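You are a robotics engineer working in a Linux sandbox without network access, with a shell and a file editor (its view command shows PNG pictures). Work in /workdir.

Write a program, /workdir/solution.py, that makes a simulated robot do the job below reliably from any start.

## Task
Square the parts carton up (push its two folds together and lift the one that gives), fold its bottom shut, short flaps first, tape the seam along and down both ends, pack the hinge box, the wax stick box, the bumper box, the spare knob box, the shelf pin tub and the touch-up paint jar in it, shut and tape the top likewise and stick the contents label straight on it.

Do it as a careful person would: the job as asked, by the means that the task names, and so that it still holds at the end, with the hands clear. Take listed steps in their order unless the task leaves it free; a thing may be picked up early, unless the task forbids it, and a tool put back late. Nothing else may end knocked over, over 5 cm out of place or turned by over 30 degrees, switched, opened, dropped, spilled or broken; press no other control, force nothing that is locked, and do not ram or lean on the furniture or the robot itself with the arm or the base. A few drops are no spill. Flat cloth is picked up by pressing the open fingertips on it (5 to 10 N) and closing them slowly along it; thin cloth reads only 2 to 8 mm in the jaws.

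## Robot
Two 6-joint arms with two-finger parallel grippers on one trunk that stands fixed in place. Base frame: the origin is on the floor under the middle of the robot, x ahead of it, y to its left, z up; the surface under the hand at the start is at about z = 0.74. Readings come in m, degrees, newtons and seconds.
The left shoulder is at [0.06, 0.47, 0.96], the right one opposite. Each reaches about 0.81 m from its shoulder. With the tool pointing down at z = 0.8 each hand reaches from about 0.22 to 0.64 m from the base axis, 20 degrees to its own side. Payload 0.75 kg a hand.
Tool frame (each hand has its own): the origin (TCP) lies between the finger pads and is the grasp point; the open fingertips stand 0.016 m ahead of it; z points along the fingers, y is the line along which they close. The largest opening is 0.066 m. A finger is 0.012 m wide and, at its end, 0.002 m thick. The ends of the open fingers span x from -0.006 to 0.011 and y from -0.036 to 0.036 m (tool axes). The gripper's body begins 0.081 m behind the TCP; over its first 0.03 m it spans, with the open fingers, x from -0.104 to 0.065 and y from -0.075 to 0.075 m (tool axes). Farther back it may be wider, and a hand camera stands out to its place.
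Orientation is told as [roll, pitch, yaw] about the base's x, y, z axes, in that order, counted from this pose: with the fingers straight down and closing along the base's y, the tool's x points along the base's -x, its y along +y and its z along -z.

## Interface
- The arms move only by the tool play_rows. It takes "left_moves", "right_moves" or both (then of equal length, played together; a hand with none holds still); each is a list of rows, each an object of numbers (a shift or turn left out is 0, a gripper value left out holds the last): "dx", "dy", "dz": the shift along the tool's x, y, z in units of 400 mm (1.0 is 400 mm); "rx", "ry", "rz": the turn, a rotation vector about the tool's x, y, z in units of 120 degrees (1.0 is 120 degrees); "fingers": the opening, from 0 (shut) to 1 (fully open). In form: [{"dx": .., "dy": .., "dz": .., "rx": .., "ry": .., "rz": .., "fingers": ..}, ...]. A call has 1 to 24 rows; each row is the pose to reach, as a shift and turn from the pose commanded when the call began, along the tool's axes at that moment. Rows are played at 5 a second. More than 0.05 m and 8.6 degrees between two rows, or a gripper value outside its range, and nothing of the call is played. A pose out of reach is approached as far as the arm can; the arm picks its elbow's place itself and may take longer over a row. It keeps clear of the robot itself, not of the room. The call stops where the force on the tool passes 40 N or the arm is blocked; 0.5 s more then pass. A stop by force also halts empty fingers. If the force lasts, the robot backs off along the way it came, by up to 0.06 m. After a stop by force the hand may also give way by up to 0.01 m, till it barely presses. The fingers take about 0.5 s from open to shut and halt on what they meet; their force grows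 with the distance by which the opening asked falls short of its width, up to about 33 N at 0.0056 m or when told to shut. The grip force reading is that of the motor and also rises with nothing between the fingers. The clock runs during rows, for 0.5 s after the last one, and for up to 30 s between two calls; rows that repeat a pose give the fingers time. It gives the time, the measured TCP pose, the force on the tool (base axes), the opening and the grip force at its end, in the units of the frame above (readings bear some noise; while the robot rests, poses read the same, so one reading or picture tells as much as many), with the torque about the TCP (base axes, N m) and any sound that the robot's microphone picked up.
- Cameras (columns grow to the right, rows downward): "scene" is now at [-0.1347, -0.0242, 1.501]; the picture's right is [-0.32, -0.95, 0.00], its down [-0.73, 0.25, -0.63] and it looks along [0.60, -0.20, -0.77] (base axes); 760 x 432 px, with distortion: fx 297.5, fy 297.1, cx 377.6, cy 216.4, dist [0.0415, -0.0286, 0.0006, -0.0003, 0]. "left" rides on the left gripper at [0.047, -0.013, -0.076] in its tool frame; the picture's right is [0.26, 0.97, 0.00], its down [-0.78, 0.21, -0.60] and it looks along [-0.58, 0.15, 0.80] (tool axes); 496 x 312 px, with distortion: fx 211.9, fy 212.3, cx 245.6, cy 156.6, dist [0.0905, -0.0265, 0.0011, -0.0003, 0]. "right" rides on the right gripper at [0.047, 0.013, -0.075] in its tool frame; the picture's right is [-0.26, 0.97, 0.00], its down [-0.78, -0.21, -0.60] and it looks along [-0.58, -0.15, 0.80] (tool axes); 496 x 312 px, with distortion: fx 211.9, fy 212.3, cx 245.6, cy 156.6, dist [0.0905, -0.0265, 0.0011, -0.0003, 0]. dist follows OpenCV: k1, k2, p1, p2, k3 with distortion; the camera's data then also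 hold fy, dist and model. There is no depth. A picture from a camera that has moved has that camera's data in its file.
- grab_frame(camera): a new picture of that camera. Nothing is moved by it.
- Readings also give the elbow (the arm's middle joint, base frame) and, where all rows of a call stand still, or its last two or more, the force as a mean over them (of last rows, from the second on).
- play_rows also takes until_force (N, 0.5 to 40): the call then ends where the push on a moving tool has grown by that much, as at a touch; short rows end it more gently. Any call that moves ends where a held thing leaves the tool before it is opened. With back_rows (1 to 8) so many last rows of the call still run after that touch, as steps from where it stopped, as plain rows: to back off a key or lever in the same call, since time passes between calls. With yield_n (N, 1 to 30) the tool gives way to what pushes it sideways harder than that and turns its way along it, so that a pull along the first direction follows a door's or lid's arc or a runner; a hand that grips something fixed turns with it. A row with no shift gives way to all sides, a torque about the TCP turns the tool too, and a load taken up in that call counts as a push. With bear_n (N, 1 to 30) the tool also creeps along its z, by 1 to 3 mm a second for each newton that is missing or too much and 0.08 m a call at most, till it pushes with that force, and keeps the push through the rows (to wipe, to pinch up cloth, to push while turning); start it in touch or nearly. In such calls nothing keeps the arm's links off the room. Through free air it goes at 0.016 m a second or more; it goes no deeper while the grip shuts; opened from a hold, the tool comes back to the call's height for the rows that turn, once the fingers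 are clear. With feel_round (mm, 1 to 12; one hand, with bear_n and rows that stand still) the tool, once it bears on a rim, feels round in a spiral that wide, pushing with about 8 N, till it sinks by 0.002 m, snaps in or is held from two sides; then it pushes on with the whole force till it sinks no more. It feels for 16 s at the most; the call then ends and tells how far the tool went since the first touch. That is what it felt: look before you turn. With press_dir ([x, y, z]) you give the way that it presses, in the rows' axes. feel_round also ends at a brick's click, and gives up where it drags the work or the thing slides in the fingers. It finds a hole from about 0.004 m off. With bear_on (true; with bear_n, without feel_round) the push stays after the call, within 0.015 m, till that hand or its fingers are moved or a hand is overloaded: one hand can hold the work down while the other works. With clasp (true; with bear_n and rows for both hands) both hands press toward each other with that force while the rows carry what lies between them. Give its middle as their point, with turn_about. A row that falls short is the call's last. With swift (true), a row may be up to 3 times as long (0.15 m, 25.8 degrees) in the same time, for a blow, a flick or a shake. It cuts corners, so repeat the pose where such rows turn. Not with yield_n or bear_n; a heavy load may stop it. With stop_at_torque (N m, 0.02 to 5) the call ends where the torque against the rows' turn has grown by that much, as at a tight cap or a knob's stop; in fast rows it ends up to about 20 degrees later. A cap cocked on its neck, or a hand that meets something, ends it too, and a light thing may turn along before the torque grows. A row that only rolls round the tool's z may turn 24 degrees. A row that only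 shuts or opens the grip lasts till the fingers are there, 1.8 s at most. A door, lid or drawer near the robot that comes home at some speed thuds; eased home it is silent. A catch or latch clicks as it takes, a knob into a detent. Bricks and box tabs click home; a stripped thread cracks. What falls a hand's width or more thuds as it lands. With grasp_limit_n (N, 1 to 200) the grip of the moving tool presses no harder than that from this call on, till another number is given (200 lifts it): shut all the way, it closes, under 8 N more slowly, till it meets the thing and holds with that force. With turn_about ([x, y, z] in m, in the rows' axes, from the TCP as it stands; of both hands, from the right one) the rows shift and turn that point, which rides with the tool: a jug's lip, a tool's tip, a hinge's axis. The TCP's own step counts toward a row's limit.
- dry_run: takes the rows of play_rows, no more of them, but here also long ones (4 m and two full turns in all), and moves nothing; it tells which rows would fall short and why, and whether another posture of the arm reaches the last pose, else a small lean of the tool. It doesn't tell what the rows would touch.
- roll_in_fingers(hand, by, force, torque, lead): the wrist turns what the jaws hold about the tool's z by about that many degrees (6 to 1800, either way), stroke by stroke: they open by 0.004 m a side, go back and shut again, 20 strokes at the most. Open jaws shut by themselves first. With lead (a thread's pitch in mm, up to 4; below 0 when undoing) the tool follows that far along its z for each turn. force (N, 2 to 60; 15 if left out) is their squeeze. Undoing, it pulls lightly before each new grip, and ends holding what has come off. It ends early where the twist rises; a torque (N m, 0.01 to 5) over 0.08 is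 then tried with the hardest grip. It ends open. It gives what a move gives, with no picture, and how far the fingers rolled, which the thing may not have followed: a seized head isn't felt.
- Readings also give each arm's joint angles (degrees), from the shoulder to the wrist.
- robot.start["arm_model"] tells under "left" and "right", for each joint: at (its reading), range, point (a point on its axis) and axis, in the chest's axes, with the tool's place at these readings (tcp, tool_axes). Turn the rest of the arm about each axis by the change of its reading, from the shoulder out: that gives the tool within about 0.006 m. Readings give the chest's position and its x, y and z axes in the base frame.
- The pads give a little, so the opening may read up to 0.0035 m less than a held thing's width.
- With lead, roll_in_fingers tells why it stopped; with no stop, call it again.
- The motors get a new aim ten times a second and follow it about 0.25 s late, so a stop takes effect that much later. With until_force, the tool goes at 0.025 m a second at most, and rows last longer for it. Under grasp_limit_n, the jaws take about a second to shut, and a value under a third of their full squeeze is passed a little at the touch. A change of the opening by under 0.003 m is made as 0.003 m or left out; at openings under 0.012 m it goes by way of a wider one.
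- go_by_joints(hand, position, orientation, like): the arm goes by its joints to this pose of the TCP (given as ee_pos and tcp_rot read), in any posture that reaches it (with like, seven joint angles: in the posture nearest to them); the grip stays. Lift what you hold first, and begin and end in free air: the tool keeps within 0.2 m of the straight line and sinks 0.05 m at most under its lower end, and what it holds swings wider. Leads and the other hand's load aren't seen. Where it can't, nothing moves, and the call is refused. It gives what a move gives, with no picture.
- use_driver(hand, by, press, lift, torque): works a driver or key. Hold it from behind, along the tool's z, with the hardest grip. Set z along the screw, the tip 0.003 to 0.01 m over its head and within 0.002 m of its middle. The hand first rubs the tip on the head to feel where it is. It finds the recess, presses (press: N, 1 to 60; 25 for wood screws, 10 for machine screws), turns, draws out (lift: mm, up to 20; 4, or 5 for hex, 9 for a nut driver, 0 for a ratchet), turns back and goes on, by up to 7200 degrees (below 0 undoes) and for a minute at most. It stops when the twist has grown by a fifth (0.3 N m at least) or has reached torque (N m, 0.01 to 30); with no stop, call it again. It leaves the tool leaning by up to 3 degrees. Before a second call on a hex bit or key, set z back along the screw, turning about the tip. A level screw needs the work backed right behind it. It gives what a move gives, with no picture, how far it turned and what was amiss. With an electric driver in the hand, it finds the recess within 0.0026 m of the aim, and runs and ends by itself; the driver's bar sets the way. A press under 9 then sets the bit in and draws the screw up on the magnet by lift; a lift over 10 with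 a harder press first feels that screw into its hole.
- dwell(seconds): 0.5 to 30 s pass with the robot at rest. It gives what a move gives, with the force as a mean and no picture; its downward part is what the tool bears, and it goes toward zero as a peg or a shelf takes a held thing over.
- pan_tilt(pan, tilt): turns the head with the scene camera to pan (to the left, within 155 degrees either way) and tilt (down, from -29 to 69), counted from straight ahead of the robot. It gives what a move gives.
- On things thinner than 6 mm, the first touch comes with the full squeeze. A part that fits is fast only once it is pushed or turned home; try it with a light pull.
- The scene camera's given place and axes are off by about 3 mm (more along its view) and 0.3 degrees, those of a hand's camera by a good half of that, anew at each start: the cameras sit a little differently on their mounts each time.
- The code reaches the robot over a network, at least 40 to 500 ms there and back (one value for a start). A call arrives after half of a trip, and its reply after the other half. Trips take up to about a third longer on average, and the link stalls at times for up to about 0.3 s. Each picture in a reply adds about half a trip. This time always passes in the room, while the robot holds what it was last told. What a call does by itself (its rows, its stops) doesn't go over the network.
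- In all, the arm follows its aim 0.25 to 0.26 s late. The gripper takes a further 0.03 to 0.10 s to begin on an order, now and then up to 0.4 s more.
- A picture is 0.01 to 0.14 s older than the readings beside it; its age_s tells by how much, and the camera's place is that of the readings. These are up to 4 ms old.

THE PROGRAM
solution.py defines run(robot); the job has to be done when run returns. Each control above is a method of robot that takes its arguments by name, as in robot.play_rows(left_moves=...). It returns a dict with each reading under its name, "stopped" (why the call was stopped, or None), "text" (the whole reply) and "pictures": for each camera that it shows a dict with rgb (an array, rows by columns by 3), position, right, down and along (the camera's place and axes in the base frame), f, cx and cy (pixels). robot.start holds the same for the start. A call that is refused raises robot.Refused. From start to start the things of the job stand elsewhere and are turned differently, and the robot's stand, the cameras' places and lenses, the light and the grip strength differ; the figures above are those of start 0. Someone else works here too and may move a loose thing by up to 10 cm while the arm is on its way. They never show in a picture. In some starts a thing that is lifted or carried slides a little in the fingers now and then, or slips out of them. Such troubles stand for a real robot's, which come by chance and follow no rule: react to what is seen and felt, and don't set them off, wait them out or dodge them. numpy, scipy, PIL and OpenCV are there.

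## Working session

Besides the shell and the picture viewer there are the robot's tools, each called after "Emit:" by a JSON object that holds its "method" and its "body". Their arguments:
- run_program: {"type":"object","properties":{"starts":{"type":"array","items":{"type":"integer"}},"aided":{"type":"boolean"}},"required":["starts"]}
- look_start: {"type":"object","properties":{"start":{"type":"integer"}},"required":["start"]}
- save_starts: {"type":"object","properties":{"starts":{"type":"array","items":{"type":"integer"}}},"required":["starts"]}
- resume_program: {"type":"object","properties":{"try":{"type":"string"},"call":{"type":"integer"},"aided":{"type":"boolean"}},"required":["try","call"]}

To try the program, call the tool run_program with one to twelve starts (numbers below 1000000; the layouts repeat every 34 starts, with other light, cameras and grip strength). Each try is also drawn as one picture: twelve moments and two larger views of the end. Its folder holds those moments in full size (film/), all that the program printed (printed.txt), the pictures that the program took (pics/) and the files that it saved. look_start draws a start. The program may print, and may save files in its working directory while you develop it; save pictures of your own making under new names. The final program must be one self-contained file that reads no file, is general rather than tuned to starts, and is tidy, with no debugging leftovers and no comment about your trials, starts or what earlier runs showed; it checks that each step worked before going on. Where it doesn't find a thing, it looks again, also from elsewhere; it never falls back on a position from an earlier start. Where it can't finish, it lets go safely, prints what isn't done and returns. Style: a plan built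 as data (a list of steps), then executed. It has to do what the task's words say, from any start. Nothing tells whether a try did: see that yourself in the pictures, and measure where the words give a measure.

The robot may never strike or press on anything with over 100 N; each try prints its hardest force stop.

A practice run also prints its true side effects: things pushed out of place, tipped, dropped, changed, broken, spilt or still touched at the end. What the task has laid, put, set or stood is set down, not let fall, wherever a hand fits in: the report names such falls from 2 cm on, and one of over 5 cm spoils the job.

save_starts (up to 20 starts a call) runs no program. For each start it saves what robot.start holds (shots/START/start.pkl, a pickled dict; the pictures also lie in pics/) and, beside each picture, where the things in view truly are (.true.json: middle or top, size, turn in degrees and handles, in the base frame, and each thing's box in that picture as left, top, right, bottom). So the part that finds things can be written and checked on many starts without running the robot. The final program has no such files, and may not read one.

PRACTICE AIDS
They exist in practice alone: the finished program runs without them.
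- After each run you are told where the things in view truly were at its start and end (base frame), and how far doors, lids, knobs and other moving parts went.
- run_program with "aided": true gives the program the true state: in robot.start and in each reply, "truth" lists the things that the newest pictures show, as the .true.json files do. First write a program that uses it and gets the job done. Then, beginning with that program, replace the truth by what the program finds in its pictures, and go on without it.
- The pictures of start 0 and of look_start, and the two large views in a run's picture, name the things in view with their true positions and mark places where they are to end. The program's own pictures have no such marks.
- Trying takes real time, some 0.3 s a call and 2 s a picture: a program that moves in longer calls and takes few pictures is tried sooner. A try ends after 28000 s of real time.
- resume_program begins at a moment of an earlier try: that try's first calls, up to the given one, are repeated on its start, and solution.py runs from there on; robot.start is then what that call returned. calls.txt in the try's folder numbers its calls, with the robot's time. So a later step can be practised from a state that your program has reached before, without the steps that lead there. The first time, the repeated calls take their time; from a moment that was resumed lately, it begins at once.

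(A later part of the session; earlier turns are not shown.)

Emit:
{"method": "run_program", "body": {"starts": [1,3,4,5,7,8,9,11,12,14,15,17], "aided": true}}

```text
start 1: the program ran to its end; ended at 1342 s after 640 calls; force stops 0; side effects: none; picture: runs/087_start1/film.png
truly, at the start (base frame, m): parts carton middle [0.466, -0.309, 0.742], turned -62.0 degrees; hinge box middle [0.331, 0.101, 0.76], turned -93.0 degrees; parts carton inside top [0.427, -0.329, 0.828], turned -62.0 degrees; wax stick box middle [0.362, -0.093, 0.751], turned -116.0 degrees; bumper box middle [0.477, 0.041, 0.75], turned -142.0 degrees; spare knob box middle [0.464, -0.087, 0.76], turned 4.0 degrees; shelf pin tub middle [0.549, -0.093, 0.757], turned -83.0 degrees; touch-up paint jar middle [0.561, -0.023, 0.761], turned -80.0 degrees; contents label middle [0.592, 0.083, 0.815], turned -89.0 degrees; parts carton front bottom flap middle [0.383, -0.353, 0.742], turned to 0.0 degrees (shut 90.0, open 0.0); parts carton left bottom flap middle [0.37, -0.32, 0.749], turned to 0.0 degrees (shut 90.0, open 0.0); parts carton back bottom flap middle [0.463, -0.503, 0.752], turned to 0.0 degrees (shut 90.0, open 0.0); parts carton left wall middle [0.449, -0.277, 0.749], turned to 2.0 degrees (shut 90.0, open 0.0); parts carton back wall middle [0.546, -0.458, 0.752], turned to 178.0 degrees (shut 90.0, open 0.0); blue plug middle [0.506, 0.453, 0.747], turned -90.0 degrees; blue light lead middle [0.396, 0.405, 0.743]
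truly, at the end (base frame, m): spare knob box middle [0.463, 0.314, 0.76], turned 0.0 degrees; shelf pin tub middle [0.418, 0.595, 0.757], turned -81.0 degrees; contents label middle [0.592, 0.083, 0.815], turned -89.0 degrees; blue plug middle [0.506, 0.357, 0.747], turned -90.0 degrees; red tape gun middle [0.472, -0.72, 0.789], turned -14.0 degrees; green light lead middle [0.396, 0.22, 0.743]; green plug middle [0.506, 0.268, 0.747], turned -90.0 degrees
truly, parts that move: parts carton front bottom flap turns from 90 (shut) to 0 (open) degrees: 0 at the start, 0 to 90.3 on the way, 90.2 at the end; parts carton left bottom flap turns from 90 (shut) to 0 (open) degrees: 0 at the start, 0 to 137.9 on the way, 90 at the end; parts carton back bottom flap turns from 90 (shut) to 0 (open) degrees: 0 at the start, 0 to 90.3 on the way, 90.3 at the end; parts carton left wall turns from 90 (shut) to 0 (open) degrees: 2 at the start, 2 to 135 on the way, 88.9 at the end; parts carton back wall turns from 90 (shut) to 0 (open) degrees: 178 at the start, 45 to 178 on the way, 91 at the end; parts carton left top flap turns from 90 (shut) to 0 (open) degrees: 0 at the start, 0 to 0 on the way, 0 at the end; parts carton front top flap turns from 90 (shut) to 0 (open) degrees: 0 at the start, -0.8 to 0.9 on the way, 0.7 at the end; parts carton right bottom flap turns from 90 (shut) to 0 (open) degrees: -0 at the start, -0 to 139.3 on the way, 90 at the end
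FAILED tape the bottom

start 3: the program ran to its end; ended at 1729 s after 845 calls; force stops 0; side effects: none; picture: runs/087_start3/film.png
truly, at the start (base frame, m): parts carton middle [0.449, -0.255, 0.742], turned -81.0 degrees; hinge box middle [0.359, 0.121, 0.76], turned 151.0 degrees; parts carton inside top [0.405, -0.262, 0.828], turned -81.0 degrees; wax stick box middle [0.354, -0.054, 0.751], turned -25.0 degrees; bumper box middle [0.462, 0.157, 0.75], turned 173.0 degrees; spare knob box middle [0.498, 0.023, 0.76], turned 178.0 degrees; shelf pin tub middle [0.567, 0.223, 0.757], turned -2.0 degrees; touch-up paint jar middle [0.418, 0.033, 0.761], turned 138.0 degrees; contents label middle [0.576, 0.072, 0.815], turned -94.0 degrees; parts carton left bottom flap middle [0.354, -0.234, 0.749], turned to 0.0 degrees (shut 90.0, open 0.0); parts carton front bottom flap middle [0.356, -0.269, 0.742], turned to 0.0 degrees (shut 90.0, open 0.0); parts carton left wall middle [0.443, -0.22, 0.749], turned to 2.0 degrees (shut 90.0, open 0.0); parts carton back bottom flap middle [0.382, -0.437, 0.752], turned to 0.0 degrees (shut 90.0, open 0.0); parts carton left top flap middle [0.532, -0.206, 0.749], turned to 0.0 degrees (shut 90.0, open 0.0); parts carton back wall middle [0.475, -0.423, 0.752], turned to 178.0 degrees (shut 90.0, open 0.0); parts carton front top flap middle [0.541, -0.24, 0.742], turned to 0.0 degrees (shut 90.0, open 0.0)
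truly, at the end (base frame, m): parts carton middle [0.456, -0.059, 0.792], turned -60.0 degrees; contents label middle [0.42, -0.083, 0.845], turned -151.0 degrees
truly, parts that move: parts carton left bottom flap turns from 90 (shut) to 0 (open) degrees: 0 at the start, 0 to 139 on the way, 89.7 at the end; parts carton front bottom flap turns from 90 (shut) to 0 (open) degrees: 0 at the start, 0 to 90.3 on the way, 90 at the end; parts carton left wall turns from 90 (shut) to 0 (open) degrees: 2 at the start, 2 to 135 on the way, 89.4 at the end; parts carton back bottom flap turns from 90 (shut) to 0 (open) degrees: 0 at the start, 0 to 90.3 on the way, 90 at the end; parts carton left top flap turns from 90 (shut) to 0 (open) degrees: 0 at the start, 0 to 137.4 on the way, 90 at the end; parts carton back wall turns from 90 (shut) to 0 (open) degrees: 178 at the start, 45 to 178 on the way, 90.6 at the end; parts carton front top flap turns from 90 (shut) to 0 (open) degrees: 0 at the start, -1.2 to 90.3 on the way, 90.3 at the end; parts carton right bottom flap turns from 90 (shut) to 0 (open) degrees: -0 at the start, -0 to 139.4 on the way, 89.7 at the end

start 4: the program ran to its end; ended at 1862 s after 830 calls; force stops 0; side effects: none; picture: runs/087_start4/film.png
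truly, at the start (base frame, m): parts carton middle [0.47, -0.31, 0.742], turned -90.0 degrees; hinge box middle [0.373, 0.029, 0.76], turned -73.0 degrees; parts carton inside top [0.425, -0.31, 0.828], turned -90.0 degrees; wax stick box middle [0.345, -0.095, 0.751], turned -89.0 degrees; bumper box middle [0.428, -0.076, 0.75], turned 118.0 degrees; spare knob box middle [0.573, -0.153, 0.76], turned -88.0 degrees; shelf pin tub middle [0.459, 0.076, 0.757], turned 95.0 degrees; touch-up paint jar middle [0.495, -0.095, 0.761], turned -90.0 degrees; contents label middle [0.59, -0.045, 0.815], turned -90.0 degrees; parts carton front bottom flap middle [0.376, -0.31, 0.742], turned to 0.0 degrees (shut 90.0, open 0.0); parts carton left bottom flap middle [0.38, -0.275, 0.749], turned to 0.0 degrees (shut 90.0, open 0.0); parts carton back bottom flap middle [0.376, -0.48, 0.752], turned to 0.0 degrees (shut 90.0, open 0.0); parts carton left wall middle [0.47, -0.275, 0.749], turned to 2.0 degrees (shut 90.0, open 0.0); parts carton back wall middle [0.47, -0.48, 0.752], turned to 178.0 degrees (shut 90.0, open 0.0); green light lead middle [0.396, 0.17, 0.743]; green plug middle [0.506, 0.122, 0.747], turned -90.0 degrees
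truly, at the end (base frame, m): parts carton middle [0.467, -0.084, 0.792], turned -63.0 degrees; contents label middle [0.431, -0.103, 0.845], turned -154.0 degrees; red tape gun middle [0.489, -0.737, 0.769], turned 7.0 degrees
truly, parts that move: parts carton front bottom flap turns from 90 (shut) to 0 (open) degrees: 0 at the start, 0 to 90.3 on the way, 90 at the end; parts carton left bottom flap turns from 90 (shut) to 0 (open) degrees: 0 at the start, 0 to 138.8 on the way, 89.7 at the end; parts carton back bottom flap turns from 90 (shut) to 0 (open) degrees: 0 at the start, 0 to 90.3 on the way, 90 at the end; parts carton left wall turns from 90 (shut) to 0 (open) degrees: 2 at the start, 2 to 135 on the way, 89.8 at the end; parts carton back wall turns from 90 (shut) to 0 (open) degrees: 178 at the start, 45 to 178 on the way, 90.2 at the end; parts carton left top flap turns from 90 (shut) to 0 (open) degrees: 0 at the start, 0 to 138.8 on the way, 90 at the end; parts carton back top flap turns from 90 (shut) to 0 (open) degrees: 0 at the start, -0.1 to 90.3 on the way, 89.8 at the end; parts carton right bottom flap turns from 90 (shut) to 0 (open) degrees: -0 at the start, -0 to 139.2 on the way, 89.7 at the end

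start 5: the program ran to its end; ended at 1698 s after 796 calls; force stops 2, the hardest at 40 N; side effects: none; picture: runs/087_start5/film.png
truly, at the start (base frame, m): parts carton middle [0.435, -0.283, 0.742], turned -98.0 degrees; hinge box middle [0.349, 0.115, 0.76], turned 85.0 degrees; parts carton inside top [0.391, -0.276, 0.828], turned -98.0 degrees; wax stick box middle [0.358, -0.03, 0.751], turned 105.0 degrees; bumper box middle [0.633, 0.079, 0.75], turned 10.0 degrees; spare knob box middle [0.427, -0.01, 0.76], turned 77.0 degrees; shelf pin tub middle [0.508, 0.094, 0.757], turned 37.0 degrees; touch-up paint jar middle [0.442, 0.076, 0.761], turned 1.0 degrees; contents label middle [0.52, -0.04, 0.815], turned -107.0 degrees; parts carton left bottom flap middle [0.351, -0.235, 0.749], turned to 0.0 degrees (shut 90.0, open 0.0); parts carton front bottom flap middle [0.342, -0.269, 0.742], turned to 0.0 degrees (shut 90.0, open 0.0); parts carton left wall middle [0.44, -0.248, 0.749], turned to 2.0 degrees (shut 90.0, open 0.0); parts carton back bottom flap middle [0.318, -0.438, 0.752], turned to 0.0 degrees (shut 90.0, open 0.0); parts carton back wall middle [0.411, -0.451, 0.752], turned to 178.0 degrees (shut 90.0, open 0.0); parts carton left top flap middle [0.529, -0.261, 0.749], turned to 0.0 degrees (shut 90.0, open 0.0); green light lead middle [0.396, 0.22, 0.743]
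truly, at the end (base frame, m): parts carton middle [0.45, -0.091, 0.792], turned -68.0 degrees; contents label middle [0.412, -0.108, 0.845], turned -160.0 degrees
truly, parts that move: parts carton left bottom flap turns from 90 (shut) to 0 (open) degrees: 0 at the start, 0 to 138.9 on the way, 89.7 at the end; parts carton front bottom flap turns from 90 (shut) to 0 (open) degrees: 0 at the start, 0 to 90.3 on the way, 90 at the end; parts carton left wall turns from 90 (shut) to 0 (open) degrees: 2 at the start, 2 to 135 on the way, 89.6 at the end; parts carton back bottom flap turns from 90 (shut) to 0 (open) degrees: 0 at the start, 0 to 90.3 on the way, 90 at the end; parts carton back wall turns from 90 (shut) to 0 (open) degrees: 178 at the start, 45 to 178 on the way, 90.4 at the end; parts carton left top flap turns from 90 (shut) to 0 (open) degrees: 0 at the start, 0 to 139 on the way, 90 at the end; parts carton front top flap turns from 90 (shut) to 0 (open) degrees: 0 at the start, 0 to 90.3 on the way, 90.3 at the end; parts carton back top flap turns from 90 (shut) to 0 (open) degrees: 0 at the start, -2.7 to 90.3 on the way, 89.9 at the end

start 7: the program ran to its end; ended at 1513 s after 825 calls; force stops 0; side effects: none; picture: runs/087_start7/film.png
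truly, at the start (base frame, m): hinge box middle [0.346, 0.117, 0.76], turned -99.0 degrees; parts carton inside top [0.476, -0.187, 0.828], turned -102.0 degrees; wax stick box middle [0.365, 0.006, 0.751], turned -98.0 degrees; bumper box middle [0.516, 0.2, 0.75], turned 85.0 degrees; spare knob box middle [0.429, 0.208, 0.76], turned 62.0 degrees; shelf pin tub middle [0.509, 0.083, 0.757], turned -179.0 degrees; touch-up paint jar middle [0.46, 0.001, 0.761], turned -169.0 degrees; contents label middle [0.601, 0.053, 0.815], turned -88.0 degrees; parts carton front bottom flap middle [0.427, -0.177, 0.742], turned to 0.0 degrees (shut 90.0, open 0.0); parts carton left bottom flap middle [0.438, -0.143, 0.749], turned to 0.0 degrees (shut 90.0, open 0.0); parts carton back bottom flap middle [0.392, -0.343, 0.752], turned to 0.0 degrees (shut 90.0, open 0.0); parts carton left wall middle [0.526, -0.162, 0.749], turned to 2.0 degrees (shut 90.0, open 0.0); parts carton back wall middle [0.484, -0.362, 0.752], turned to 178.0 degrees (shut 90.0, open 0.0); parts carton left top flap middle [0.614, -0.18, 0.749], turned to 0.0 degrees (shut 90.0, open 0.0); parts carton front top flap middle [0.611, -0.215, 0.742], turned to 0.0 degrees (shut 90.0, open 0.0); parts carton back top flap middle [0.576, -0.382, 0.752], turned to 0.0 degrees (shut 90.0, open 0.0)
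truly, at the end (base frame, m): parts carton middle [0.462, -0.114, 0.792], turned -66.0 degrees; contents label middle [0.425, -0.131, 0.845], turned -156.0 degrees; red tape gun middle [0.522, -0.586, 0.769], turned -8.0 degrees
truly, parts that move: parts carton front bottom flap turns from 90 (shut) to 0 (open) degrees: 0 at the start, 0 to 90.3 on the way, 90 at the end; parts carton left bottom flap turns from 90 (shut) to 0 (open) degrees: 0 at the start, 0 to 138.9 on the way, 89.7 at the end; parts carton back bottom flap turns from 90 (shut) to 0 (open) degrees: 0 at the start, 0 to 90.3 on the way, 90 at the end; parts carton left wall turns from 90 (shut) to 0 (open) degrees: 2 at the start, 2 to 135 on the way, 89.7 at the end; parts carton back wall turns from 90 (shut) to 0 (open) degrees: 178 at the start, 45 to 178 on the way, 90.3 at the end; parts carton left top flap turns from 90 (shut) to 0 (open) degrees: 0 at the start, 0 to 138.8 on the way, 90 at the end; parts carton front top flap turns from 90 (shut) to 0 (open) degrees: 0 at the start, -2.1 to 90.3 on the way, 90.3 at the end; parts carton back top flap turns from 90 (shut) to 0 (open) degrees: 0 at the start, 0 to 90.3 on the way, 89.8 at the end

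start 8: the program ran to its end; ended at 1935 s after 871 calls; force stops 0; side effects: none; picture: runs/087_start8/film.png
truly, at the start (base frame, m): parts carton middle [0.47, -0.273, 0.742], turned -86.0 degrees; hinge box middle [0.337, 0.099, 0.76], turned -103.0 degrees; parts carton inside top [0.426, -0.276, 0.828], turned -86.0 degrees; wax stick box middle [0.423, 0.046, 0.751], turned -98.0 degrees; bumper box middle [0.395, -0.06, 0.75], turned 162.0 degrees; spare knob box middle [0.575, 0.13, 0.76], turned 103.0 degrees; shelf pin tub middle [0.615, -0.109, 0.757], turned -103.0 degrees; touch-up paint jar middle [0.511, -0.063, 0.761], turned -72.0 degrees; contents label middle [0.594, 0.014, 0.815], turned -86.0 degrees; parts carton left bottom flap middle [0.378, -0.244, 0.749], turned to 0.0 degrees (shut 90.0, open 0.0); parts carton left wall middle [0.468, -0.238, 0.749], turned to 2.0 degrees (shut 90.0, open 0.0); parts carton front bottom flap middle [0.377, -0.279, 0.742], turned to 0.0 degrees (shut 90.0, open 0.0); parts carton left top flap middle [0.558, -0.231, 0.749], turned to 0.0 degrees (shut 90.0, open 0.0); parts carton front top flap middle [0.564, -0.266, 0.742], turned to 0.0 degrees (shut 90.0, open 0.0); parts carton back bottom flap middle [0.388, -0.448, 0.752], turned to 0.0 degrees (shut 90.0, open 0.0); parts carton back wall middle [0.482, -0.442, 0.752], turned to 178.0 degrees (shut 90.0, open 0.0)
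truly, at the end (base frame, m): parts carton middle [0.467, -0.086, 0.792], turned -64.0 degrees; contents label middle [0.432, -0.107, 0.845], turned -154.0 degrees; red tape gun middle [0.487, -0.645, 0.769], turned 24.0 degrees
truly, parts that move: parts carton left bottom flap turns from 90 (shut) to 0 (open) degrees: 0 at the start, 0 to 138.4 on the way, 89.7 at the end; parts carton left wall turns from 90 (shut) to 0 (open) degrees: 2 at the start, 2 to 135 on the way, 89.7 at the end; parts carton front bottom flap turns from 90 (shut) to 0 (open) degrees: 0 at the start, 0 to 90.3 on the way, 90 at the end; parts carton left top flap turns from 90 (shut) to 0 (open) degrees: 0 at the start, 0 to 138.8 on the way, 90 at the end; parts carton front top flap turns from 90 (shut) to 0 (open) degrees: 0 at the start, -0.5 to 90.3 on the way, 90.3 at the end; parts carton back bottom flap turns from 90 (shut) to 0 (open) degrees: 0 at the start, 0 to 90.3 on the way, 90 at the end; parts carton back wall turns from 90 (shut) to 0 (open) degrees: 178 at the start, 45 to 178 on the way, 90.3 at the end; parts carton right bottom flap turns from 90 (shut) to 0 (open) degrees: -0 at the start, -0 to 139.4 on the way, 89.7 at the end

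start 9: the program ran to its end; ended at 525 s after 262 calls; force stops 0; side effects: none; picture: runs/087_start9/film.png
truly, at the start (base frame, m): parts carton middle [0.467, -0.19, 0.742], turned -64.0 degrees; hinge box middle [0.395, 0.152, 0.76], turned 113.0 degrees; parts carton inside top [0.427, -0.209, 0.828], turned -64.0 degrees; wax stick box middle [0.366, 0.036, 0.751], turned -116.0 degrees; bumper box middle [0.518, 0.173, 0.75], turned 123.0 degrees; spare knob box middle [0.445, -0.003, 0.76], turned -128.0 degrees; shelf pin tub middle [0.599, 0.261, 0.757], turned 0.0 degrees; touch-up paint jar middle [0.521, 0.08, 0.761], turned 71.0 degrees; contents label middle [0.641, 0.088, 0.815], turned -102.0 degrees; parts carton left bottom flap middle [0.371, -0.198, 0.749], turned to 0.0 degrees (shut 90.0, open 0.0); green light lead middle [0.396, 0.32, 0.743]; parts carton front bottom flap middle [0.383, -0.231, 0.742], turned to 0.0 degrees (shut 90.0, open 0.0); green plug middle [0.506, 0.272, 0.747], turned -90.0 degrees; parts carton left wall middle [0.452, -0.158, 0.749], turned to 2.0 degrees (shut 90.0, open 0.0); parts carton left top flap middle [0.533, -0.119, 0.749], turned to 0.0 degrees (shut 90.0, open 0.0); green plug middle [0.506, 0.368, 0.747], turned -90.0 degrees
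truly, at the end (base frame, m): parts carton middle [0.343, -0.188, 0.742], turned -81.0 degrees; spare knob box middle [0.402, 0.501, 0.76], turned -90.0 degrees; contents label middle [0.641, 0.088, 0.815], turned -102.0 degrees; red tape gun middle [0.476, -0.575, 0.769], turned 1.0 degrees; parts carton right bottom flap middle [0.287, -0.405, 0.745], turned to -0.0 degrees (shut 90.0, open 0.0); parts carton back bottom flap middle [0.277, -0.371, 0.752], turned to 0.0 degrees (shut 90.0, open 0.0)
truly, parts that move: parts carton left bottom flap turns from 90 (shut) to 0 (open) degrees: 0 at the start, 0 to 0 on the way, 0 at the end; parts carton front bottom flap turns from 90 (shut) to 0 (open) degrees: 0 at the start, 0 to 0.1 on the way, 0.1 at the end; parts carton left wall turns from 90 (shut) to 0 (open) degrees: 2 at the start, 2 to 2 on the way, 2 at the end; parts carton left top flap turns from 90 (shut) to 0 (open) degrees: 0 at the start, 0 to 0 on the way, 0 at the end; parts carton front top flap turns from 90 (shut) to 0 (open) degrees: 0 at the start, 0 to 0.1 on the way, 0.1 at the end; parts carton back bottom flap turns from 90 (shut) to 0 (open) degrees: 0 at the start, 0 to 0 on the way, 0 at the end; parts carton back wall turns from 90 (shut) to 0 (open) degrees: 178 at the start, 178 to 178 on the way, 178 at the end; parts carton right bottom flap turns from 90 (shut) to 0 (open) degrees: -0 at the start, -0 to -0 on the way, -0 at the end
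FAILED square the carton up

start 11: the program ran to its end; ended at 1683 s after 812 calls; force stops 0; side effects: none; picture: runs/087_start11/film.png
truly, at the start (base frame, m): parts carton middle [0.463, -0.179, 0.742], turned -68.0 degrees; hinge box middle [0.357, 0.073, 0.76], turned -64.0 degrees; parts carton inside top [0.421, -0.196, 0.828], turned -68.0 degrees; wax stick box middle [0.376, -0.01, 0.751], turned -3.0 degrees; bumper box middle [0.404, 0.21, 0.75], turned 38.0 degrees; spare knob box middle [0.515, 0.104, 0.76], turned -21.0 degrees; shelf pin tub middle [0.588, 0.246, 0.757], turned -167.0 degrees; touch-up paint jar middle [0.52, 0.017, 0.761], turned 59.0 degrees; contents label middle [0.644, 0.086, 0.815], turned -108.0 degrees; parts carton left bottom flap middle [0.366, -0.18, 0.749], turned to 0.0 degrees (shut 90.0, open 0.0); parts carton front bottom flap middle [0.376, -0.214, 0.742], turned to 0.0 degrees (shut 90.0, open 0.0); parts carton left wall middle [0.449, -0.147, 0.749], turned to 2.0 degrees (shut 90.0, open 0.0); parts carton left top flap middle [0.533, -0.113, 0.749], turned to 0.0 degrees (shut 90.0, open 0.0); parts carton front top flap middle [0.55, -0.144, 0.742], turned to 0.0 degrees (shut 90.0, open 0.0); parts carton back bottom flap middle [0.44, -0.372, 0.752], turned to 0.0 degrees (shut 90.0, open 0.0); parts carton back wall middle [0.527, -0.336, 0.752], turned to 178.0 degrees (shut 90.0, open 0.0)
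truly, at the end (base frame, m): parts carton middle [0.472, -0.063, 0.792], turned -60.0 degrees; contents label middle [0.437, -0.084, 0.845], turned -151.0 degrees; red tape gun middle [0.527, -0.569, 0.769], turned -5.0 degrees
truly, parts that move: parts carton left bottom flap turns from 90 (shut) to 0 (open) degrees: 0 at the start, 0 to 138.7 on the way, 89.7 at the end; parts carton front bottom flap turns from 90 (shut) to 0 (open) degrees: 0 at the start, 0 to 90.3 on the way, 90 at the end; parts carton left wall turns from 90 (shut) to 0 (open) degrees: 2 at the start, 2 to 135 on the way, 89.8 at the end; parts carton left top flap turns from 90 (shut) to 0 (open) degrees: 0 at the start, 0 to 138.5 on the way, 90 at the end; parts carton front top flap turns from 90 (shut) to 0 (open) degrees: 0 at the start, -0.1 to 90.3 on the way, 90.3 at the end; parts carton back bottom flap turns from 90 (shut) to 0 (open) degrees: 0 at the start, 0 to 90.3 on the way, 90 at the end; parts carton back wall turns from 90 (shut) to 0 (open) degrees: 178 at the start, 45 to 178 on the way, 90.2 at the end; parts carton back top flap turns from 90 (shut) to 0 (open) degrees: 0 at the start, 0 to 90.3 on the way, 89.9 at the end

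start 12: the program ran to its end; ended at 1695 s after 869 calls; force stops 1, the hardest at 40 N; side effects: none; picture: runs/087_start12/film.png
truly, at the start (base frame, m): parts carton middle [0.463, -0.262, 0.742], turned -91.0 degrees; hinge box middle [0.341, 0.11, 0.76], turned -37.0 degrees; parts carton inside top [0.419, -0.261, 0.828], turned -91.0 degrees; wax stick box middle [0.327, -0.031, 0.751], turned 31.0 degrees; bumper box middle [0.432, 0.086, 0.75], turned -91.0 degrees; spare knob box middle [0.41, -0.013, 0.76], turned 103.0 degrees; shelf pin tub middle [0.502, 0.039, 0.757], turned -79.0 degrees; touch-up paint jar middle [0.543, -0.033, 0.761], turned -77.0 degrees; contents label middle [0.593, 0.068, 0.815], turned -91.0 degrees; parts carton back wall middle [0.461, -0.432, 0.752], turned to 178.0 degrees (shut 90.0, open 0.0); parts carton back top flap middle [0.554, -0.433, 0.752], turned to 0.0 degrees (shut 90.0, open 0.0); parts carton left wall middle [0.464, -0.227, 0.749], turned to 2.0 degrees (shut 90.0, open 0.0); parts carton front top flap middle [0.557, -0.263, 0.742], turned to 0.0 degrees (shut 90.0, open 0.0); parts carton back bottom flap middle [0.367, -0.43, 0.752], turned to 0.0 degrees (shut 90.0, open 0.0); parts carton left top flap middle [0.554, -0.228, 0.749], turned to 0.0 degrees (shut 90.0, open 0.0); parts carton front bottom flap middle [0.37, -0.26, 0.742], turned to 0.0 degrees (shut 90.0, open 0.0)
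truly, at the end (base frame, m): parts carton middle [0.449, -0.045, 0.792], turned -60.0 degrees; contents label middle [0.411, -0.064, 0.845], turned -150.0 degrees; red tape gun middle [0.467, -0.631, 0.769], turned 18.0 degrees
truly, parts that move: parts carton back wall turns from 90 (shut) to 0 (open) degrees: 178 at the start, 45 to 178 on the way, 90.2 at the end; parts carton back top flap turns from 90 (shut) to 0 (open) degrees: 0 at the start, 0 to 90.3 on the way, 89.8 at the end; parts carton left wall turns from 90 (shut) to 0 (open) degrees: 2 at the start, 2 to 135 on the way, 89.8 at the end; parts carton front top flap turns from 90 (shut) to 0 (open) degrees: 0 at the start, -1 to 90.3 on the way, 90.3 at the end; parts carton back bottom flap turns from 90 (shut) to 0 (open) degrees: 0 at the start, -0.1 to 90.3 on the way, 90 at the end; parts carton left top flap turns from 90 (shut) to 0 (open) degrees: 0 at the start, 0 to 138.6 on the way, 90 at the end; parts carton front bottom flap turns from 90 (shut) to 0 (open) degrees: 0 at the start, 0 to 90.3 on the way, 90 at the end; parts carton left bottom flap turns from 90 (shut) to 0 (open) degrees: 0 at the start, 0 to 138.9 on the way, 89.7 at the end

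start 14: the program ran to its end; ended at 1969 s after 970 calls; force stops 2, the hardest at 40 N; side effects: none; picture: runs/087_start14/film.png
truly, at the start (base frame, m): parts carton middle [0.436, -0.301, 0.742], turned -95.0 degrees; hinge box middle [0.417, 0.049, 0.76], turned -104.0 degrees; parts carton inside top [0.391, -0.297, 0.828], turned -95.0 degrees; wax stick box middle [0.515, -0.062, 0.751], turned 160.0 degrees; bumper box middle [0.374, 0.136, 0.75], turned -6.0 degrees; spare knob box middle [0.42, -0.045, 0.76], turned -89.0 degrees; shelf pin tub middle [0.336, 0.02, 0.757], turned -44.0 degrees; touch-up paint jar middle [0.506, 0.038, 0.761], turned -109.0 degrees; contents label middle [0.588, 0.047, 0.815], turned -94.0 degrees; parts carton left wall middle [0.439, -0.266, 0.749], turned to 2.0 degrees (shut 90.0, open 0.0); parts carton left bottom flap middle [0.349, -0.258, 0.749], turned to 0.0 degrees (shut 90.0, open 0.0); parts carton front bottom flap middle [0.342, -0.293, 0.742], turned to 0.0 degrees (shut 90.0, open 0.0); parts carton left top flap middle [0.528, -0.273, 0.749], turned to 0.0 degrees (shut 90.0, open 0.0); parts carton front top flap middle [0.529, -0.309, 0.742], turned to 0.0 degrees (shut 90.0, open 0.0); parts carton back wall middle [0.421, -0.47, 0.752], turned to 178.0 degrees (shut 90.0, open 0.0); parts carton back bottom flap middle [0.328, -0.462, 0.752], turned to 0.0 degrees (shut 90.0, open 0.0)
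truly, at the end (base frame, m): parts carton middle [0.465, -0.058, 0.792], turned -61.0 degrees; contents label middle [0.429, -0.08, 0.845], turned -150.0 degrees
truly, parts that move: parts carton left wall turns from 90 (shut) to 0 (open) degrees: 2 at the start, 2 to 135 on the way, 89.9 at the end; parts carton left bottom flap turns from 90 (shut) to 0 (open) degrees: 0 at the start, 0 to 139.2 on the way, 89.7 at the end; parts carton front bottom flap turns from 90 (shut) to 0 (open) degrees: 0 at the start, 0 to 90.3 on the way, 90 at the end; parts carton left top flap turns from 90 (shut) to 0 (open) degrees: 0 at the start, 0 to 138.5 on the way, 90 at the end; parts carton front top flap turns from 90 (shut) to 0 (open) degrees: 0 at the start, -0.8 to 90.3 on the way, 90.3 at the end; parts carton back wall turns from 90 (shut) to 0 (open) degrees: 178 at the start, 45 to 178 on the way, 90.1 at the end; parts carton back bottom flap turns from 90 (shut) to 0 (open) degrees: 0 at the start, 0 to 90.3 on the way, 90 at the end; parts carton back top flap turns from 90 (shut) to 0 (open) degrees: 0 at the start, 0 to 90.3 on the way, 89.8 at the end

start 15: the program ran to its end; ended at 1583 s after 842 calls; force stops 2, the hardest at 40 N; side effects: none; picture: runs/087_start15/film.png
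truly, at the start (base frame, m): hinge box middle [0.379, 0.114, 0.76], turned 133.0 degrees; parts carton inside top [0.425, -0.16, 0.828], turned -90.0 degrees; wax stick box middle [0.493, -0.005, 0.751], turned 171.0 degrees; bumper box middle [0.37, 0.013, 0.75], turned 65.0 degrees; spare knob box middle [0.463, 0.06, 0.76], turned 94.0 degrees; shelf pin tub middle [0.425, 0.228, 0.757], turned -176.0 degrees; touch-up paint jar middle [0.581, 0.202, 0.761], turned 87.0 degrees; contents label middle [0.59, 0.105, 0.815], turned -90.0 degrees; parts carton front bottom flap middle [0.376, -0.16, 0.742], turned to 0.0 degrees (shut 90.0, open 0.0); parts carton left bottom flap middle [0.38, -0.125, 0.749], turned to 0.0 degrees (shut 90.0, open 0.0); parts carton left wall middle [0.47, -0.125, 0.749], turned to 2.0 degrees (shut 90.0, open 0.0); parts carton back bottom flap middle [0.376, -0.33, 0.752], turned to 0.0 degrees (shut 90.0, open 0.0); parts carton back wall middle [0.47, -0.33, 0.752], turned to 178.0 degrees (shut 90.0, open 0.0); parts carton left top flap middle [0.56, -0.125, 0.749], turned to 0.0 degrees (shut 90.0, open 0.0); parts carton front top flap middle [0.564, -0.16, 0.742], turned to 0.0 degrees (shut 90.0, open 0.0); parts carton back top flap middle [0.564, -0.33, 0.752], turned to 0.0 degrees (shut 90.0, open 0.0)
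truly, at the end (base frame, m): parts carton middle [0.475, -0.071, 0.792], turned -64.0 degrees; contents label middle [0.443, -0.09, 0.845], turned -153.0 degrees; red tape gun middle [0.487, -0.579, 0.769], turned 10.0 degrees
truly, parts that move: parts carton front bottom flap turns from 90 (shut) to 0 (open) degrees: 0 at the start, 0 to 90.3 on the way, 90 at the end; parts carton left bottom flap turns from 90 (shut) to 0 (open) degrees: 0 at the start, 0 to 139 on the way, 89.7 at the end; parts carton left wall turns from 90 (shut) to 0 (open) degrees: 2 at the start, 2 to 135 on the way, 89.5 at the end; parts carton back bottom flap turns from 90 (shut) to 0 (open) degrees: 0 at the start, 0 to 90.3 on the way, 90 at the end; parts carton back wall turns from 90 (shut) to 0 (open) degrees: 178 at the start, 45 to 178 on the way, 90.5 at the end; parts carton left top flap turns from 90 (shut) to 0 (open) degrees: 0 at the start, 0 to 138.7 on the way, 90 at the end; parts carton front top flap turns from 90 (shut) to 0 (open) degrees: 0 at the start, -1.4 to 90.3 on the way, 90.3 at the end; parts carton back top flap turns from 90 (shut) to 0 (open) degrees: 0 at the start, -1.1 to 90.3 on the way, 89.8 at the end

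start 17: the program ran to its end; ended at 453 s after 229 calls; force stops 0; side effects: none; picture: runs/087_start17/film.png
truly, at the start (base frame, m): hinge box middle [0.33, -0.02, 0.76], turned -93.0 degrees; parts carton inside top [0.466, -0.269, 0.828], turned -112.0 degrees; wax stick box middle [0.446, -0.047, 0.751], turned 76.0 degrees; bumper box middle [0.403, 0.096, 0.75], turned -109.0 degrees; spare knob box middle [0.486, 0.122, 0.76], turned 6.0 degrees; shelf pin tub middle [0.591, -0.104, 0.757], turned -70.0 degrees; touch-up paint jar middle [0.512, 0.004, 0.761], turned 174.0 degrees; contents label middle [0.597, 0.027, 0.815], turned -79.0 degrees; parts carton front bottom flap middle [0.42, -0.251, 0.742], turned to 0.0 degrees (shut 90.0, open 0.0); parts carton left bottom flap middle [0.437, -0.22, 0.749], turned to 0.0 degrees (shut 90.0, open 0.0); parts carton back bottom flap middle [0.356, -0.408, 0.752], turned to 0.0 degrees (shut 90.0, open 0.0); green light lead middle [0.396, 0.22, 0.743]; parts carton left wall middle [0.52, -0.254, 0.749], turned to 2.0 degrees (shut 90.0, open 0.0); green plug middle [0.506, 0.172, 0.747], turned -90.0 degrees; parts carton back wall middle [0.443, -0.443, 0.752], turned to 178.0 degrees (shut 90.0, open 0.0); label feeder middle [0.623, 0.032, 0.777], turned -79.0 degrees
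truly, at the end (base frame, m): parts carton middle [0.507, -0.286, 0.742], turned -112.0 degrees; shelf pin tub middle [0.666, -0.096, 0.757], turned -68.0 degrees; touch-up paint jar middle [0.342, 0.686, 0.761], turned 175.0 degrees; contents label middle [0.597, 0.027, 0.815], turned -79.0 degrees; red tape gun middle [0.488, -0.665, 0.769], turned -1.0 degrees; parts carton right bottom flap middle [0.346, -0.442, 0.745], turned to -0.0 degrees (shut 90.0, open 0.0); parts carton right wall middle [0.429, -0.476, 0.745], turned to 2.0 degrees (shut 90.0, open 0.0); parts carton back bottom flap middle [0.356, -0.408, 0.752], turned to 0.0 degrees (shut 90.0, open 0.0); parts carton back wall middle [0.443, -0.443, 0.752], turned to 178.0 degrees (shut 90.0, open 0.0)
truly, parts that move: parts carton front bottom flap turns from 90 (shut) to 0 (open) degrees: 0 at the start, 0 to 0 on the way, 0 at the end; parts carton left bottom flap turns from 90 (shut) to 0 (open) degrees: 0 at the start, 0 to 0 on the way, 0 at the end; parts carton back bottom flap turns from 90 (shut) to 0 (open) degrees: 0 at the start, 0 to 0 on the way, 0 at the end; parts carton left wall turns from 90 (shut) to 0 (open) degrees: 2 at the start, 2 to 2 on the way, 2 at the end; parts carton back wall turns from 90 (shut) to 0 (open) degrees: 178 at the start, 178 to 178 on the way, 178 at the end; parts carton right bottom flap turns from 90 (shut) to 0 (open) degrees: -0 at the start, -0 to -0 on the way, -0 at the end; parts carton left top flap turns from 90 (shut) to 0 (open) degrees: 0 at the start, 0 to 0 on the way, 0 at the end; parts carton back top flap turns from 90 (shut) to 0 (open) degrees: 0 at the start, 0 to 0 on the way, 0 at the end
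FAILED set the items aside
```

```bash
cd /workdir; grep -H "Trouble\|Looking\|blocked\|>>" runs/087_start*/log.txt | sed 's/runs.087_start//; s/.log.txt//' | cut -c1-210 | awk '!s[$0]++' | head -70
```

```text
1:Trouble: the carton does not stay open
1:   >> 534 ['heard: rip']
1:   >> 535 ['heard: rip']
1:   >> 539 ['heard: rip']
1:   >> 540 ['heard: rip, rip']
1:   >> 551 ['heard: rip, rip, rip']
1:   >> 558 ['heard: rip']
1:   >> 559 ['heard: rip']
1:   >> 564 ['heard: snap']
1:   >> 574 ['stopped in row 9 (right hand): the held thing left the tool; the commanded pose is now the measured one']
1:Trouble: something slipped out of the right hand
1:Trouble: cannot find the tape gun
11:Trouble: the fingers missed the shelf pin tub
11:Trouble: there is no place for the carton that both hands can reach
11:   >> 343 ['heard: rip']
11:   >> 344 ['heard: rip']
11:   >> 348 ['heard: rip']
11:   >> 349 ['heard: rip, rip']
11:   >> 358 ['heard: rip, rip']
11:   >> 364 ['heard: rip']
11:   >> 365 ['heard: rip']
11:   >> 370 ['heard: snap']
11:   >> 706 ['heard: rip']
11:   >> 707 ['heard: rip']
11:   >> 708 ['heard: rip']
11:   >> 711 ['heard: rip']
11:   >> 712 ['heard: rip, rip']
11:   >> 721 ['heard: rip, rip, rip']
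11:   >> 727 ['heard: rip']
11:   >> 728 ['heard: rip']
11:   >> 733 ['heard: snap']
12:   >> REFUSED 161 go_by_joints it found no way there; nothing moved [ -27.   12.    0.  119. -103.   -6.   82.] [  2.  15. 103.  74.  13. -74.]
12:   >> 241 ['stopped in row 24 (right hand): the force on the tool passed its limit at 40 N (the readings are from after the stop); the commanded pose is now the m']
12:Trouble: the carton does not stay open
12:   >> 400 ['heard: rip']
12:   >> 401 ['heard: rip']
12:   >> 404 ['heard: rip']
12:   >> 405 ['heard: rip, rip']
12:   >> 414 ['heard: rip, rip, rip']
12:   >> 419 ['heard: rip']
12:   >> 420 ['heard: rip']
12:   >> 425 ['heard: snap']
12:   >> 754 ['heard: rip']
12:   >> 755 ['heard: rip']
12:   >> 756 ['heard: rip']
12:   >> 760 ['heard: rip']
12:   >> 761 ['heard: rip, rip']
12:   >> 769 ['heard: rip, rip, rip']
12:   >> 775 ['heard: rip']
12:   >> 776 ['heard: rip']
12:   >> 781 ['heard: snap']
14:Trouble: the fingers missed the hinge box
14:   >> 363 ['heard: rip']
14:   >> 368 ['heard: rip']
14:   >> 369 ['heard: rip, rip']
14:   >> 377 ['heard: rip, rip, rip']
14:   >> 384 ['heard: snap, rip']
14:   >> 389 ['heard: snap']
14:Trouble: the tape does not run along the whole seam and down both ends
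14:   >> 464 ['heard: rip']
14:   >> 465 ['heard: rip']
14:   >> 467 ['heard: rip']
14:   >> 468 ['heard: rip, rip']
14:   >> 476 ['heard: rip, rip, rip']
14:   >> 483 ['heard: rip']
14:   >> 488 ['heard: snap']
14:   >> 696 ['stopped in row 5 (left hand): the held thing left the tool; the commanded pose is now the measured one']
14:Trouble: something slipped out of the left hand
14:   >> 843 ['heard: rip, snap, rip']
14:   >> 844 ['heard: snap, rip']
```

```bash
cd /workdir && sed -n '/== 11 /,$p' runs/087_start1/log.txt | cut -c1-150 | head -64
```

```text
== 11 tape the bottom t=1059 real 981
#491 see carton at [ 0.379 -0.124] -64.1 sh 3 fl [87. 46.] [0.85]
#492 see carton at [ 0.379 -0.124] -63.5 sh 3 fl [85. 46.] [0.84]
#495 see tape gun [1. 2.] -1 [0.82 0.98]
  tilt 8
   !! call 499 gap 150 margin 3
#500 see tape gun [1. 2.] -1 [0.83 0.98]
  tilt 8
   !! call 501 gap 150 margin 3
   !! call 502 gap 150 margin 3
#503 see tape gun [-1.  1.] -0 [0.67]
  tilt 8
   !! call 504 gap 146 margin 4
   !! call 505 gap 146 margin 4
#506 gun r p[ 0.437 -0.715  0.773] e[-0. -0.  1.] dq[ 0.  -0.1  0.1 -0.3  0.1  0.5] F[-0. -1. -0.] o0.0461
  gun 0.023 33.2
#508  r p[ 0.435 -0.708  0.779] e[-2.  1. -3.] dq[ 0.   0.2  0.5 -0.1  0.5  0.6] F[ 2. -1. -5.] o0.0221
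   true   [0.0542 0.     0.0031] [-0.  -1.6 -0. ]
#510  r p[ 0.427 -0.625  0.824] e[-0. -1. -1.] dq[-0.1 -0.1  0.1  0.   0.4 -0.2] F[0. 1. 0.] o0.0218
   true   [0.054  0.     0.0034] [ 0.  -3.3  0. ]
#511  r p[ 0.427 -0.626  0.881] e[-0. -1. -4.] dq[-0.2  0.6  0.1 -0.3  0.4 -0.2] F[-1.  0. -6.] o0.0218
   true   [0.0539 0.     0.0033] [ 0.  -3.7 -0. ]
#517 see carton at [ 0.378 -0.124] -64.6 sh 3 fl [90. 46.] err [-1.  2.  1.] -0.1 sh 2.1 true 88 44 46 [0.82]
#520 see carton at [ 0.378 -0.124] -64.5 sh 3 fl [91. 46.] err [-0.  2.  1.] -0.1 sh 1.7 true 88 88 44 46 [0.85]
#523 press l p[ 0.342 -0.05   0.945] e[-2.  2.  1.] dq[-0.1 -0.4  0.3  0.3  0.4 -0.1] F[-2.  6. 13.] o0.065
#523  C[0.299, -0.161, 0.877] y-65 t90 lb=90 fb=90 bb=90 rb=90 lw=89 
#524 see carton at [ 0.378 -0.124] -64.2 sh 4 fl [90. 90.] err [0. 1. 0.] 0.5 sh 2.5 true 90 90 90 90 [0.95]
  gun grip [0.0519 0.     0.0046] [ 0.  -2.2  0. ] 0.65
   true   [0.0537 0.     0.0026] [ 0.  -4.1 -0. ]
529 r(173,10,-27) lean -65 e[ 0.  0. -6.] F[ 4.  4. -7.] o0.0218
530 r(161,9,-53) lean -66 e[-2. -0. -3.] F[-0. -1. -5.] o0.0218
531 r(142,9,-63) lean -66 e[-1. -1. -3.] F[-2. -3. -6.] o0.0218
533 r(136,11,-61) lean -66 e[ 1. -1. -2.] F[ 9. -0. -6.] o0.0218
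   >> 534 ['heard: rip']
534 r(135,6,-16) lean -64 e[-1. -0. -4.] F[ 6.  1. -7.] o0.0218
   >> 535 ['heard: rip']
535 r(150,11,19) lean -39 e[ 1.  4. -1.] F[ 4.  2. -5.] o0.0218
536 r(111,12,28) lean 1 e[0. 3. 1.] F[ 0.  2. -1.] o0.0218
   >> 539 ['heard: rip']
539 r(112,2,13) lean 1 e[ 1. -2. -1.] F[1. 3. 5.] o0.0218
   >> 540 ['heard: rip, rip']
540 r(35,4,13) lean 6 e[ 3. -2. -2.] F[-2.  1. -0.] o0.0218
#548 press l p[ 0.405 -0.026  0.936] e[-3.  1. -3.] dq[-0.2 -0.3  0.9  0.2 -0.2  0. ] F[-11.  10.  12.] o0.0
#548  C[0.299, -0.161, 0.876] y-64 t90 lb=90 bb=90 fb=90 rb=90 lw=89 
  gun grip [0.0535 0.     0.0037] [ 0.  -0.1  0. ] 0.59
   true   [0.055  0.     0.0014] [ 0.  -2.6  0. ]
   >> 551 ['heard: rip, rip, rip']
551 r(-103,5,12) lean 11 e[ 3. -1. -1.] F[ 2. -1. -1.] o0.0218
552 r(-111,5,28) lean 25 e[ 3. -2.  1.] F[ 7. -4. -7.] o0.0218
553 r(-151,4,21) lean 55 e[ 1. -1.  6.] F[-6.  2. -4.] o0.0218
554 r(-150,4,-9) lean 69 e[ 0. -2.  6.] F[ 1. -1. -4.] o0.0218
   >> 558 ['heard: rip']
558 r(-133,7,-23) lean 71 e[  1.   1. -12.] F[-10.   4.  -7.] o0.0218
   >> 559 ['heard: rip']
559 r(-132,5,-63) lean 71 e[ 1.  0. -2.] F[-9.  2. -4.] o0.0218
560 r(-157,4,-64) lean 64 e[-1. -1. -3.] F[-6.  2. -5.] o0.0218
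561 r(-161,4,-35) lean 51 e[ -2.   1. -12.] F[-14.   6.  -6.] o0.0218
562 r(-161,6,-7) lean 35 e[-1.  1. -9.] F[-1.  2. -6.] o0.0218
563 r(-162,6,20) lean 20 e[ -3.   2. -11.] F[-2.  1. -6.] o0.0218
   >> 564 ['heard: snap']
564 r(-162,5,62) lean 10 e[-3.  2. -9.] F[ 2.  0. -6.] o0.0218
  tilt 8
  gun grip [0.0411 0.     0.0157] [  0.  -35.5   0. ] 0.3
   true   [0.0054 0.     0.0233] [  0.  -51.1   0. ]
```

```bash
cd /workdir && grep -H "Trouble\|Looking\|blocked\|>>" runs/087_start*/log.txt | grep -v "heard: [rips,na ]*'\]" | sed 's/runs.087_start//; s/.log.txt//' | cut -c1-150 | uniq -c | tail -42; sed -n '/== 11 /,$p' runs/087_start1/log.txt | cut -c1-150 | sed -n '65,80p'; sed -n '560,578p' runs/087_start1/calls.txt | cut -c1-80; ls runs/087_start1/views | awk '$1>"0564"' | head -5
```

```text
      1 1:Trouble: the carton does not stay open
      1 1:   >> 574 ['stopped in row 9 (right hand): the held thing left the tool; the commanded pose is now the measured one']
      1 1:Trouble: something slipped out of the right hand
      3 1:Trouble: cannot find the tape gun
      1 11:Trouble: the fingers missed the shelf pin tub
      1 11:Trouble: there is no place for the carton that both hands can reach
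      1 12:   >> REFUSED 161 go_by_joints it found no way there; nothing moved [ -27.   12.    0.  119. -103.   -6.   82.] [  2.  15. 103.  74.  13. -74.]
      1 12:   >> 241 ['stopped in row 24 (right hand): the force on the tool passed its limit at 40 N (the readings are from after the stop); the commanded po
      1 12:Trouble: the carton does not stay open
      1 14:Trouble: the fingers missed the hinge box
      1 14:Trouble: the tape does not run along the whole seam and down both ends
      1 14:   >> 696 ['stopped in row 5 (left hand): the held thing left the tool; the commanded pose is now the measured one']
      1 14:Trouble: something slipped out of the left hand
      1 14:   >> 868 ['stopped in row 5 (right hand): the force on the tool passed its limit at 40 N (the readings are from after the stop); the commanded pos
      1 14:   >> 869 ['stopped in row 4 (right hand): the force on the tool passed its limit at 40 N (the readings are from after the stop); the commanded pos
      1 14:Trouble: there is no place for the carton that both hands can reach
      1 15:   >> 725 ['stopped in row 5 (right hand): the force on the tool passed its limit at 40 N (the readings are from after the stop); the commanded pos
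      1 15:   >> 726 ['stopped in row 5 (right hand): the force on the tool passed its limit at 40 N (the readings are from after the stop); the commanded pos
      1 15:Trouble: cannot find the label on the carton
      5 17:Trouble: the right hand finds no grip on the shelf pin tub
      1 3:Trouble: the fingers missed the bumper box
      1 5:   >> 706 ['stopped in row 5 (right hand): the force on the tool passed its limit at 40 N (the readings are from after the stop); the commanded pose
      1 5:   >> 707 ['stopped in row 5 (right hand): the force on the tool passed its limit at 40 N (the readings are from after the stop); the commanded pose
      1 7:Trouble: the fingers missed the shelf pin tub
      1 8:   >> REFUSED 146 go_by_joints it found no way there; nothing moved [-17.  13.   0. 128.  68.   7. -83.] [-10.  21. 106. -96. -13.  94.]
      1 8:   >> 521 ['heard: thud', 'stopped in row 8 (left hand): the held thing left the tool; the commanded pose is now the measured one']
      1 8:Trouble: something slipped out of the left hand
      4 9:Trouble: the left arm cannot follow the way from [ 0.328 -0.046  0.792]
      1 9:Trouble: the left arm cannot follow the way from [ 0.327 -0.046  0.792]
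  tilt 8
   >> 574 ['stopped in row 9 (right hand): the held thing left the tool; the commanded pose is now the measured one']
Trouble: something slipped out of the right hand
#582 see hinge box [3. 3.] 5 [0.91 0.92]
#582 see wax stick box [1. 4.] 0 [0.76 0.81]
#582 see bumper box [2. 4.] 0 [0.54 0.7 ]
#582 see spare knob box [4. 4.] 9 [0.7  0.77]
#582 see shelf pin tub [2. 1.] 0 [0.92 0.87]
#582 see touch-up paint jar [0. 3.] 0 [0.94 0.94]
#585 see carton at [ 0.38  -0.125] -63.1 sh 3 fl [90. 90.] [0.98]
#586 see carton at [ 0.38  -0.125] -63.1 sh 3 fl [90. 90.] [0.99]
#587 see carton at [ 0.38  -0.125] -63.0 sh 3 fl [90. 90.] [0.97]
#590 see tape gun [15. -7.] -13 [0.55 0.58]
#593 see tape gun [15. -8.] -13 [0.54 0.53]
#596 see tape gun [15. -6.] -13 [0.56 0.55]
Trouble: cannot find the tape gun
560 1200.5 s play_rows
561 1203.3 s play_rows
562 1205.9 s play_rows
563 1208.5 s play_rows
564 1210.9 s play_rows
565 1213.7 s play_rows
566 1216.2 s play_rows
567 1221.8 s play_rows
568 1223.2 s play_rows
569 1225.6 s play_rows
570 1225.9 s grab_frame
571 1226.3 s grab_frame
572 1228.3 s play_rows
573 1229.7 s play_rows
574 1232.6 s play_rows
575 1237.2 s play_rows
576 1239.9 s play_rows
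577 1241.4 s go_by_joints
578 1242.4 s go_by_joints
0570r.pkl
0571s.pkl
0582s.pkl
0585s.pkl
0586s.pkl
```

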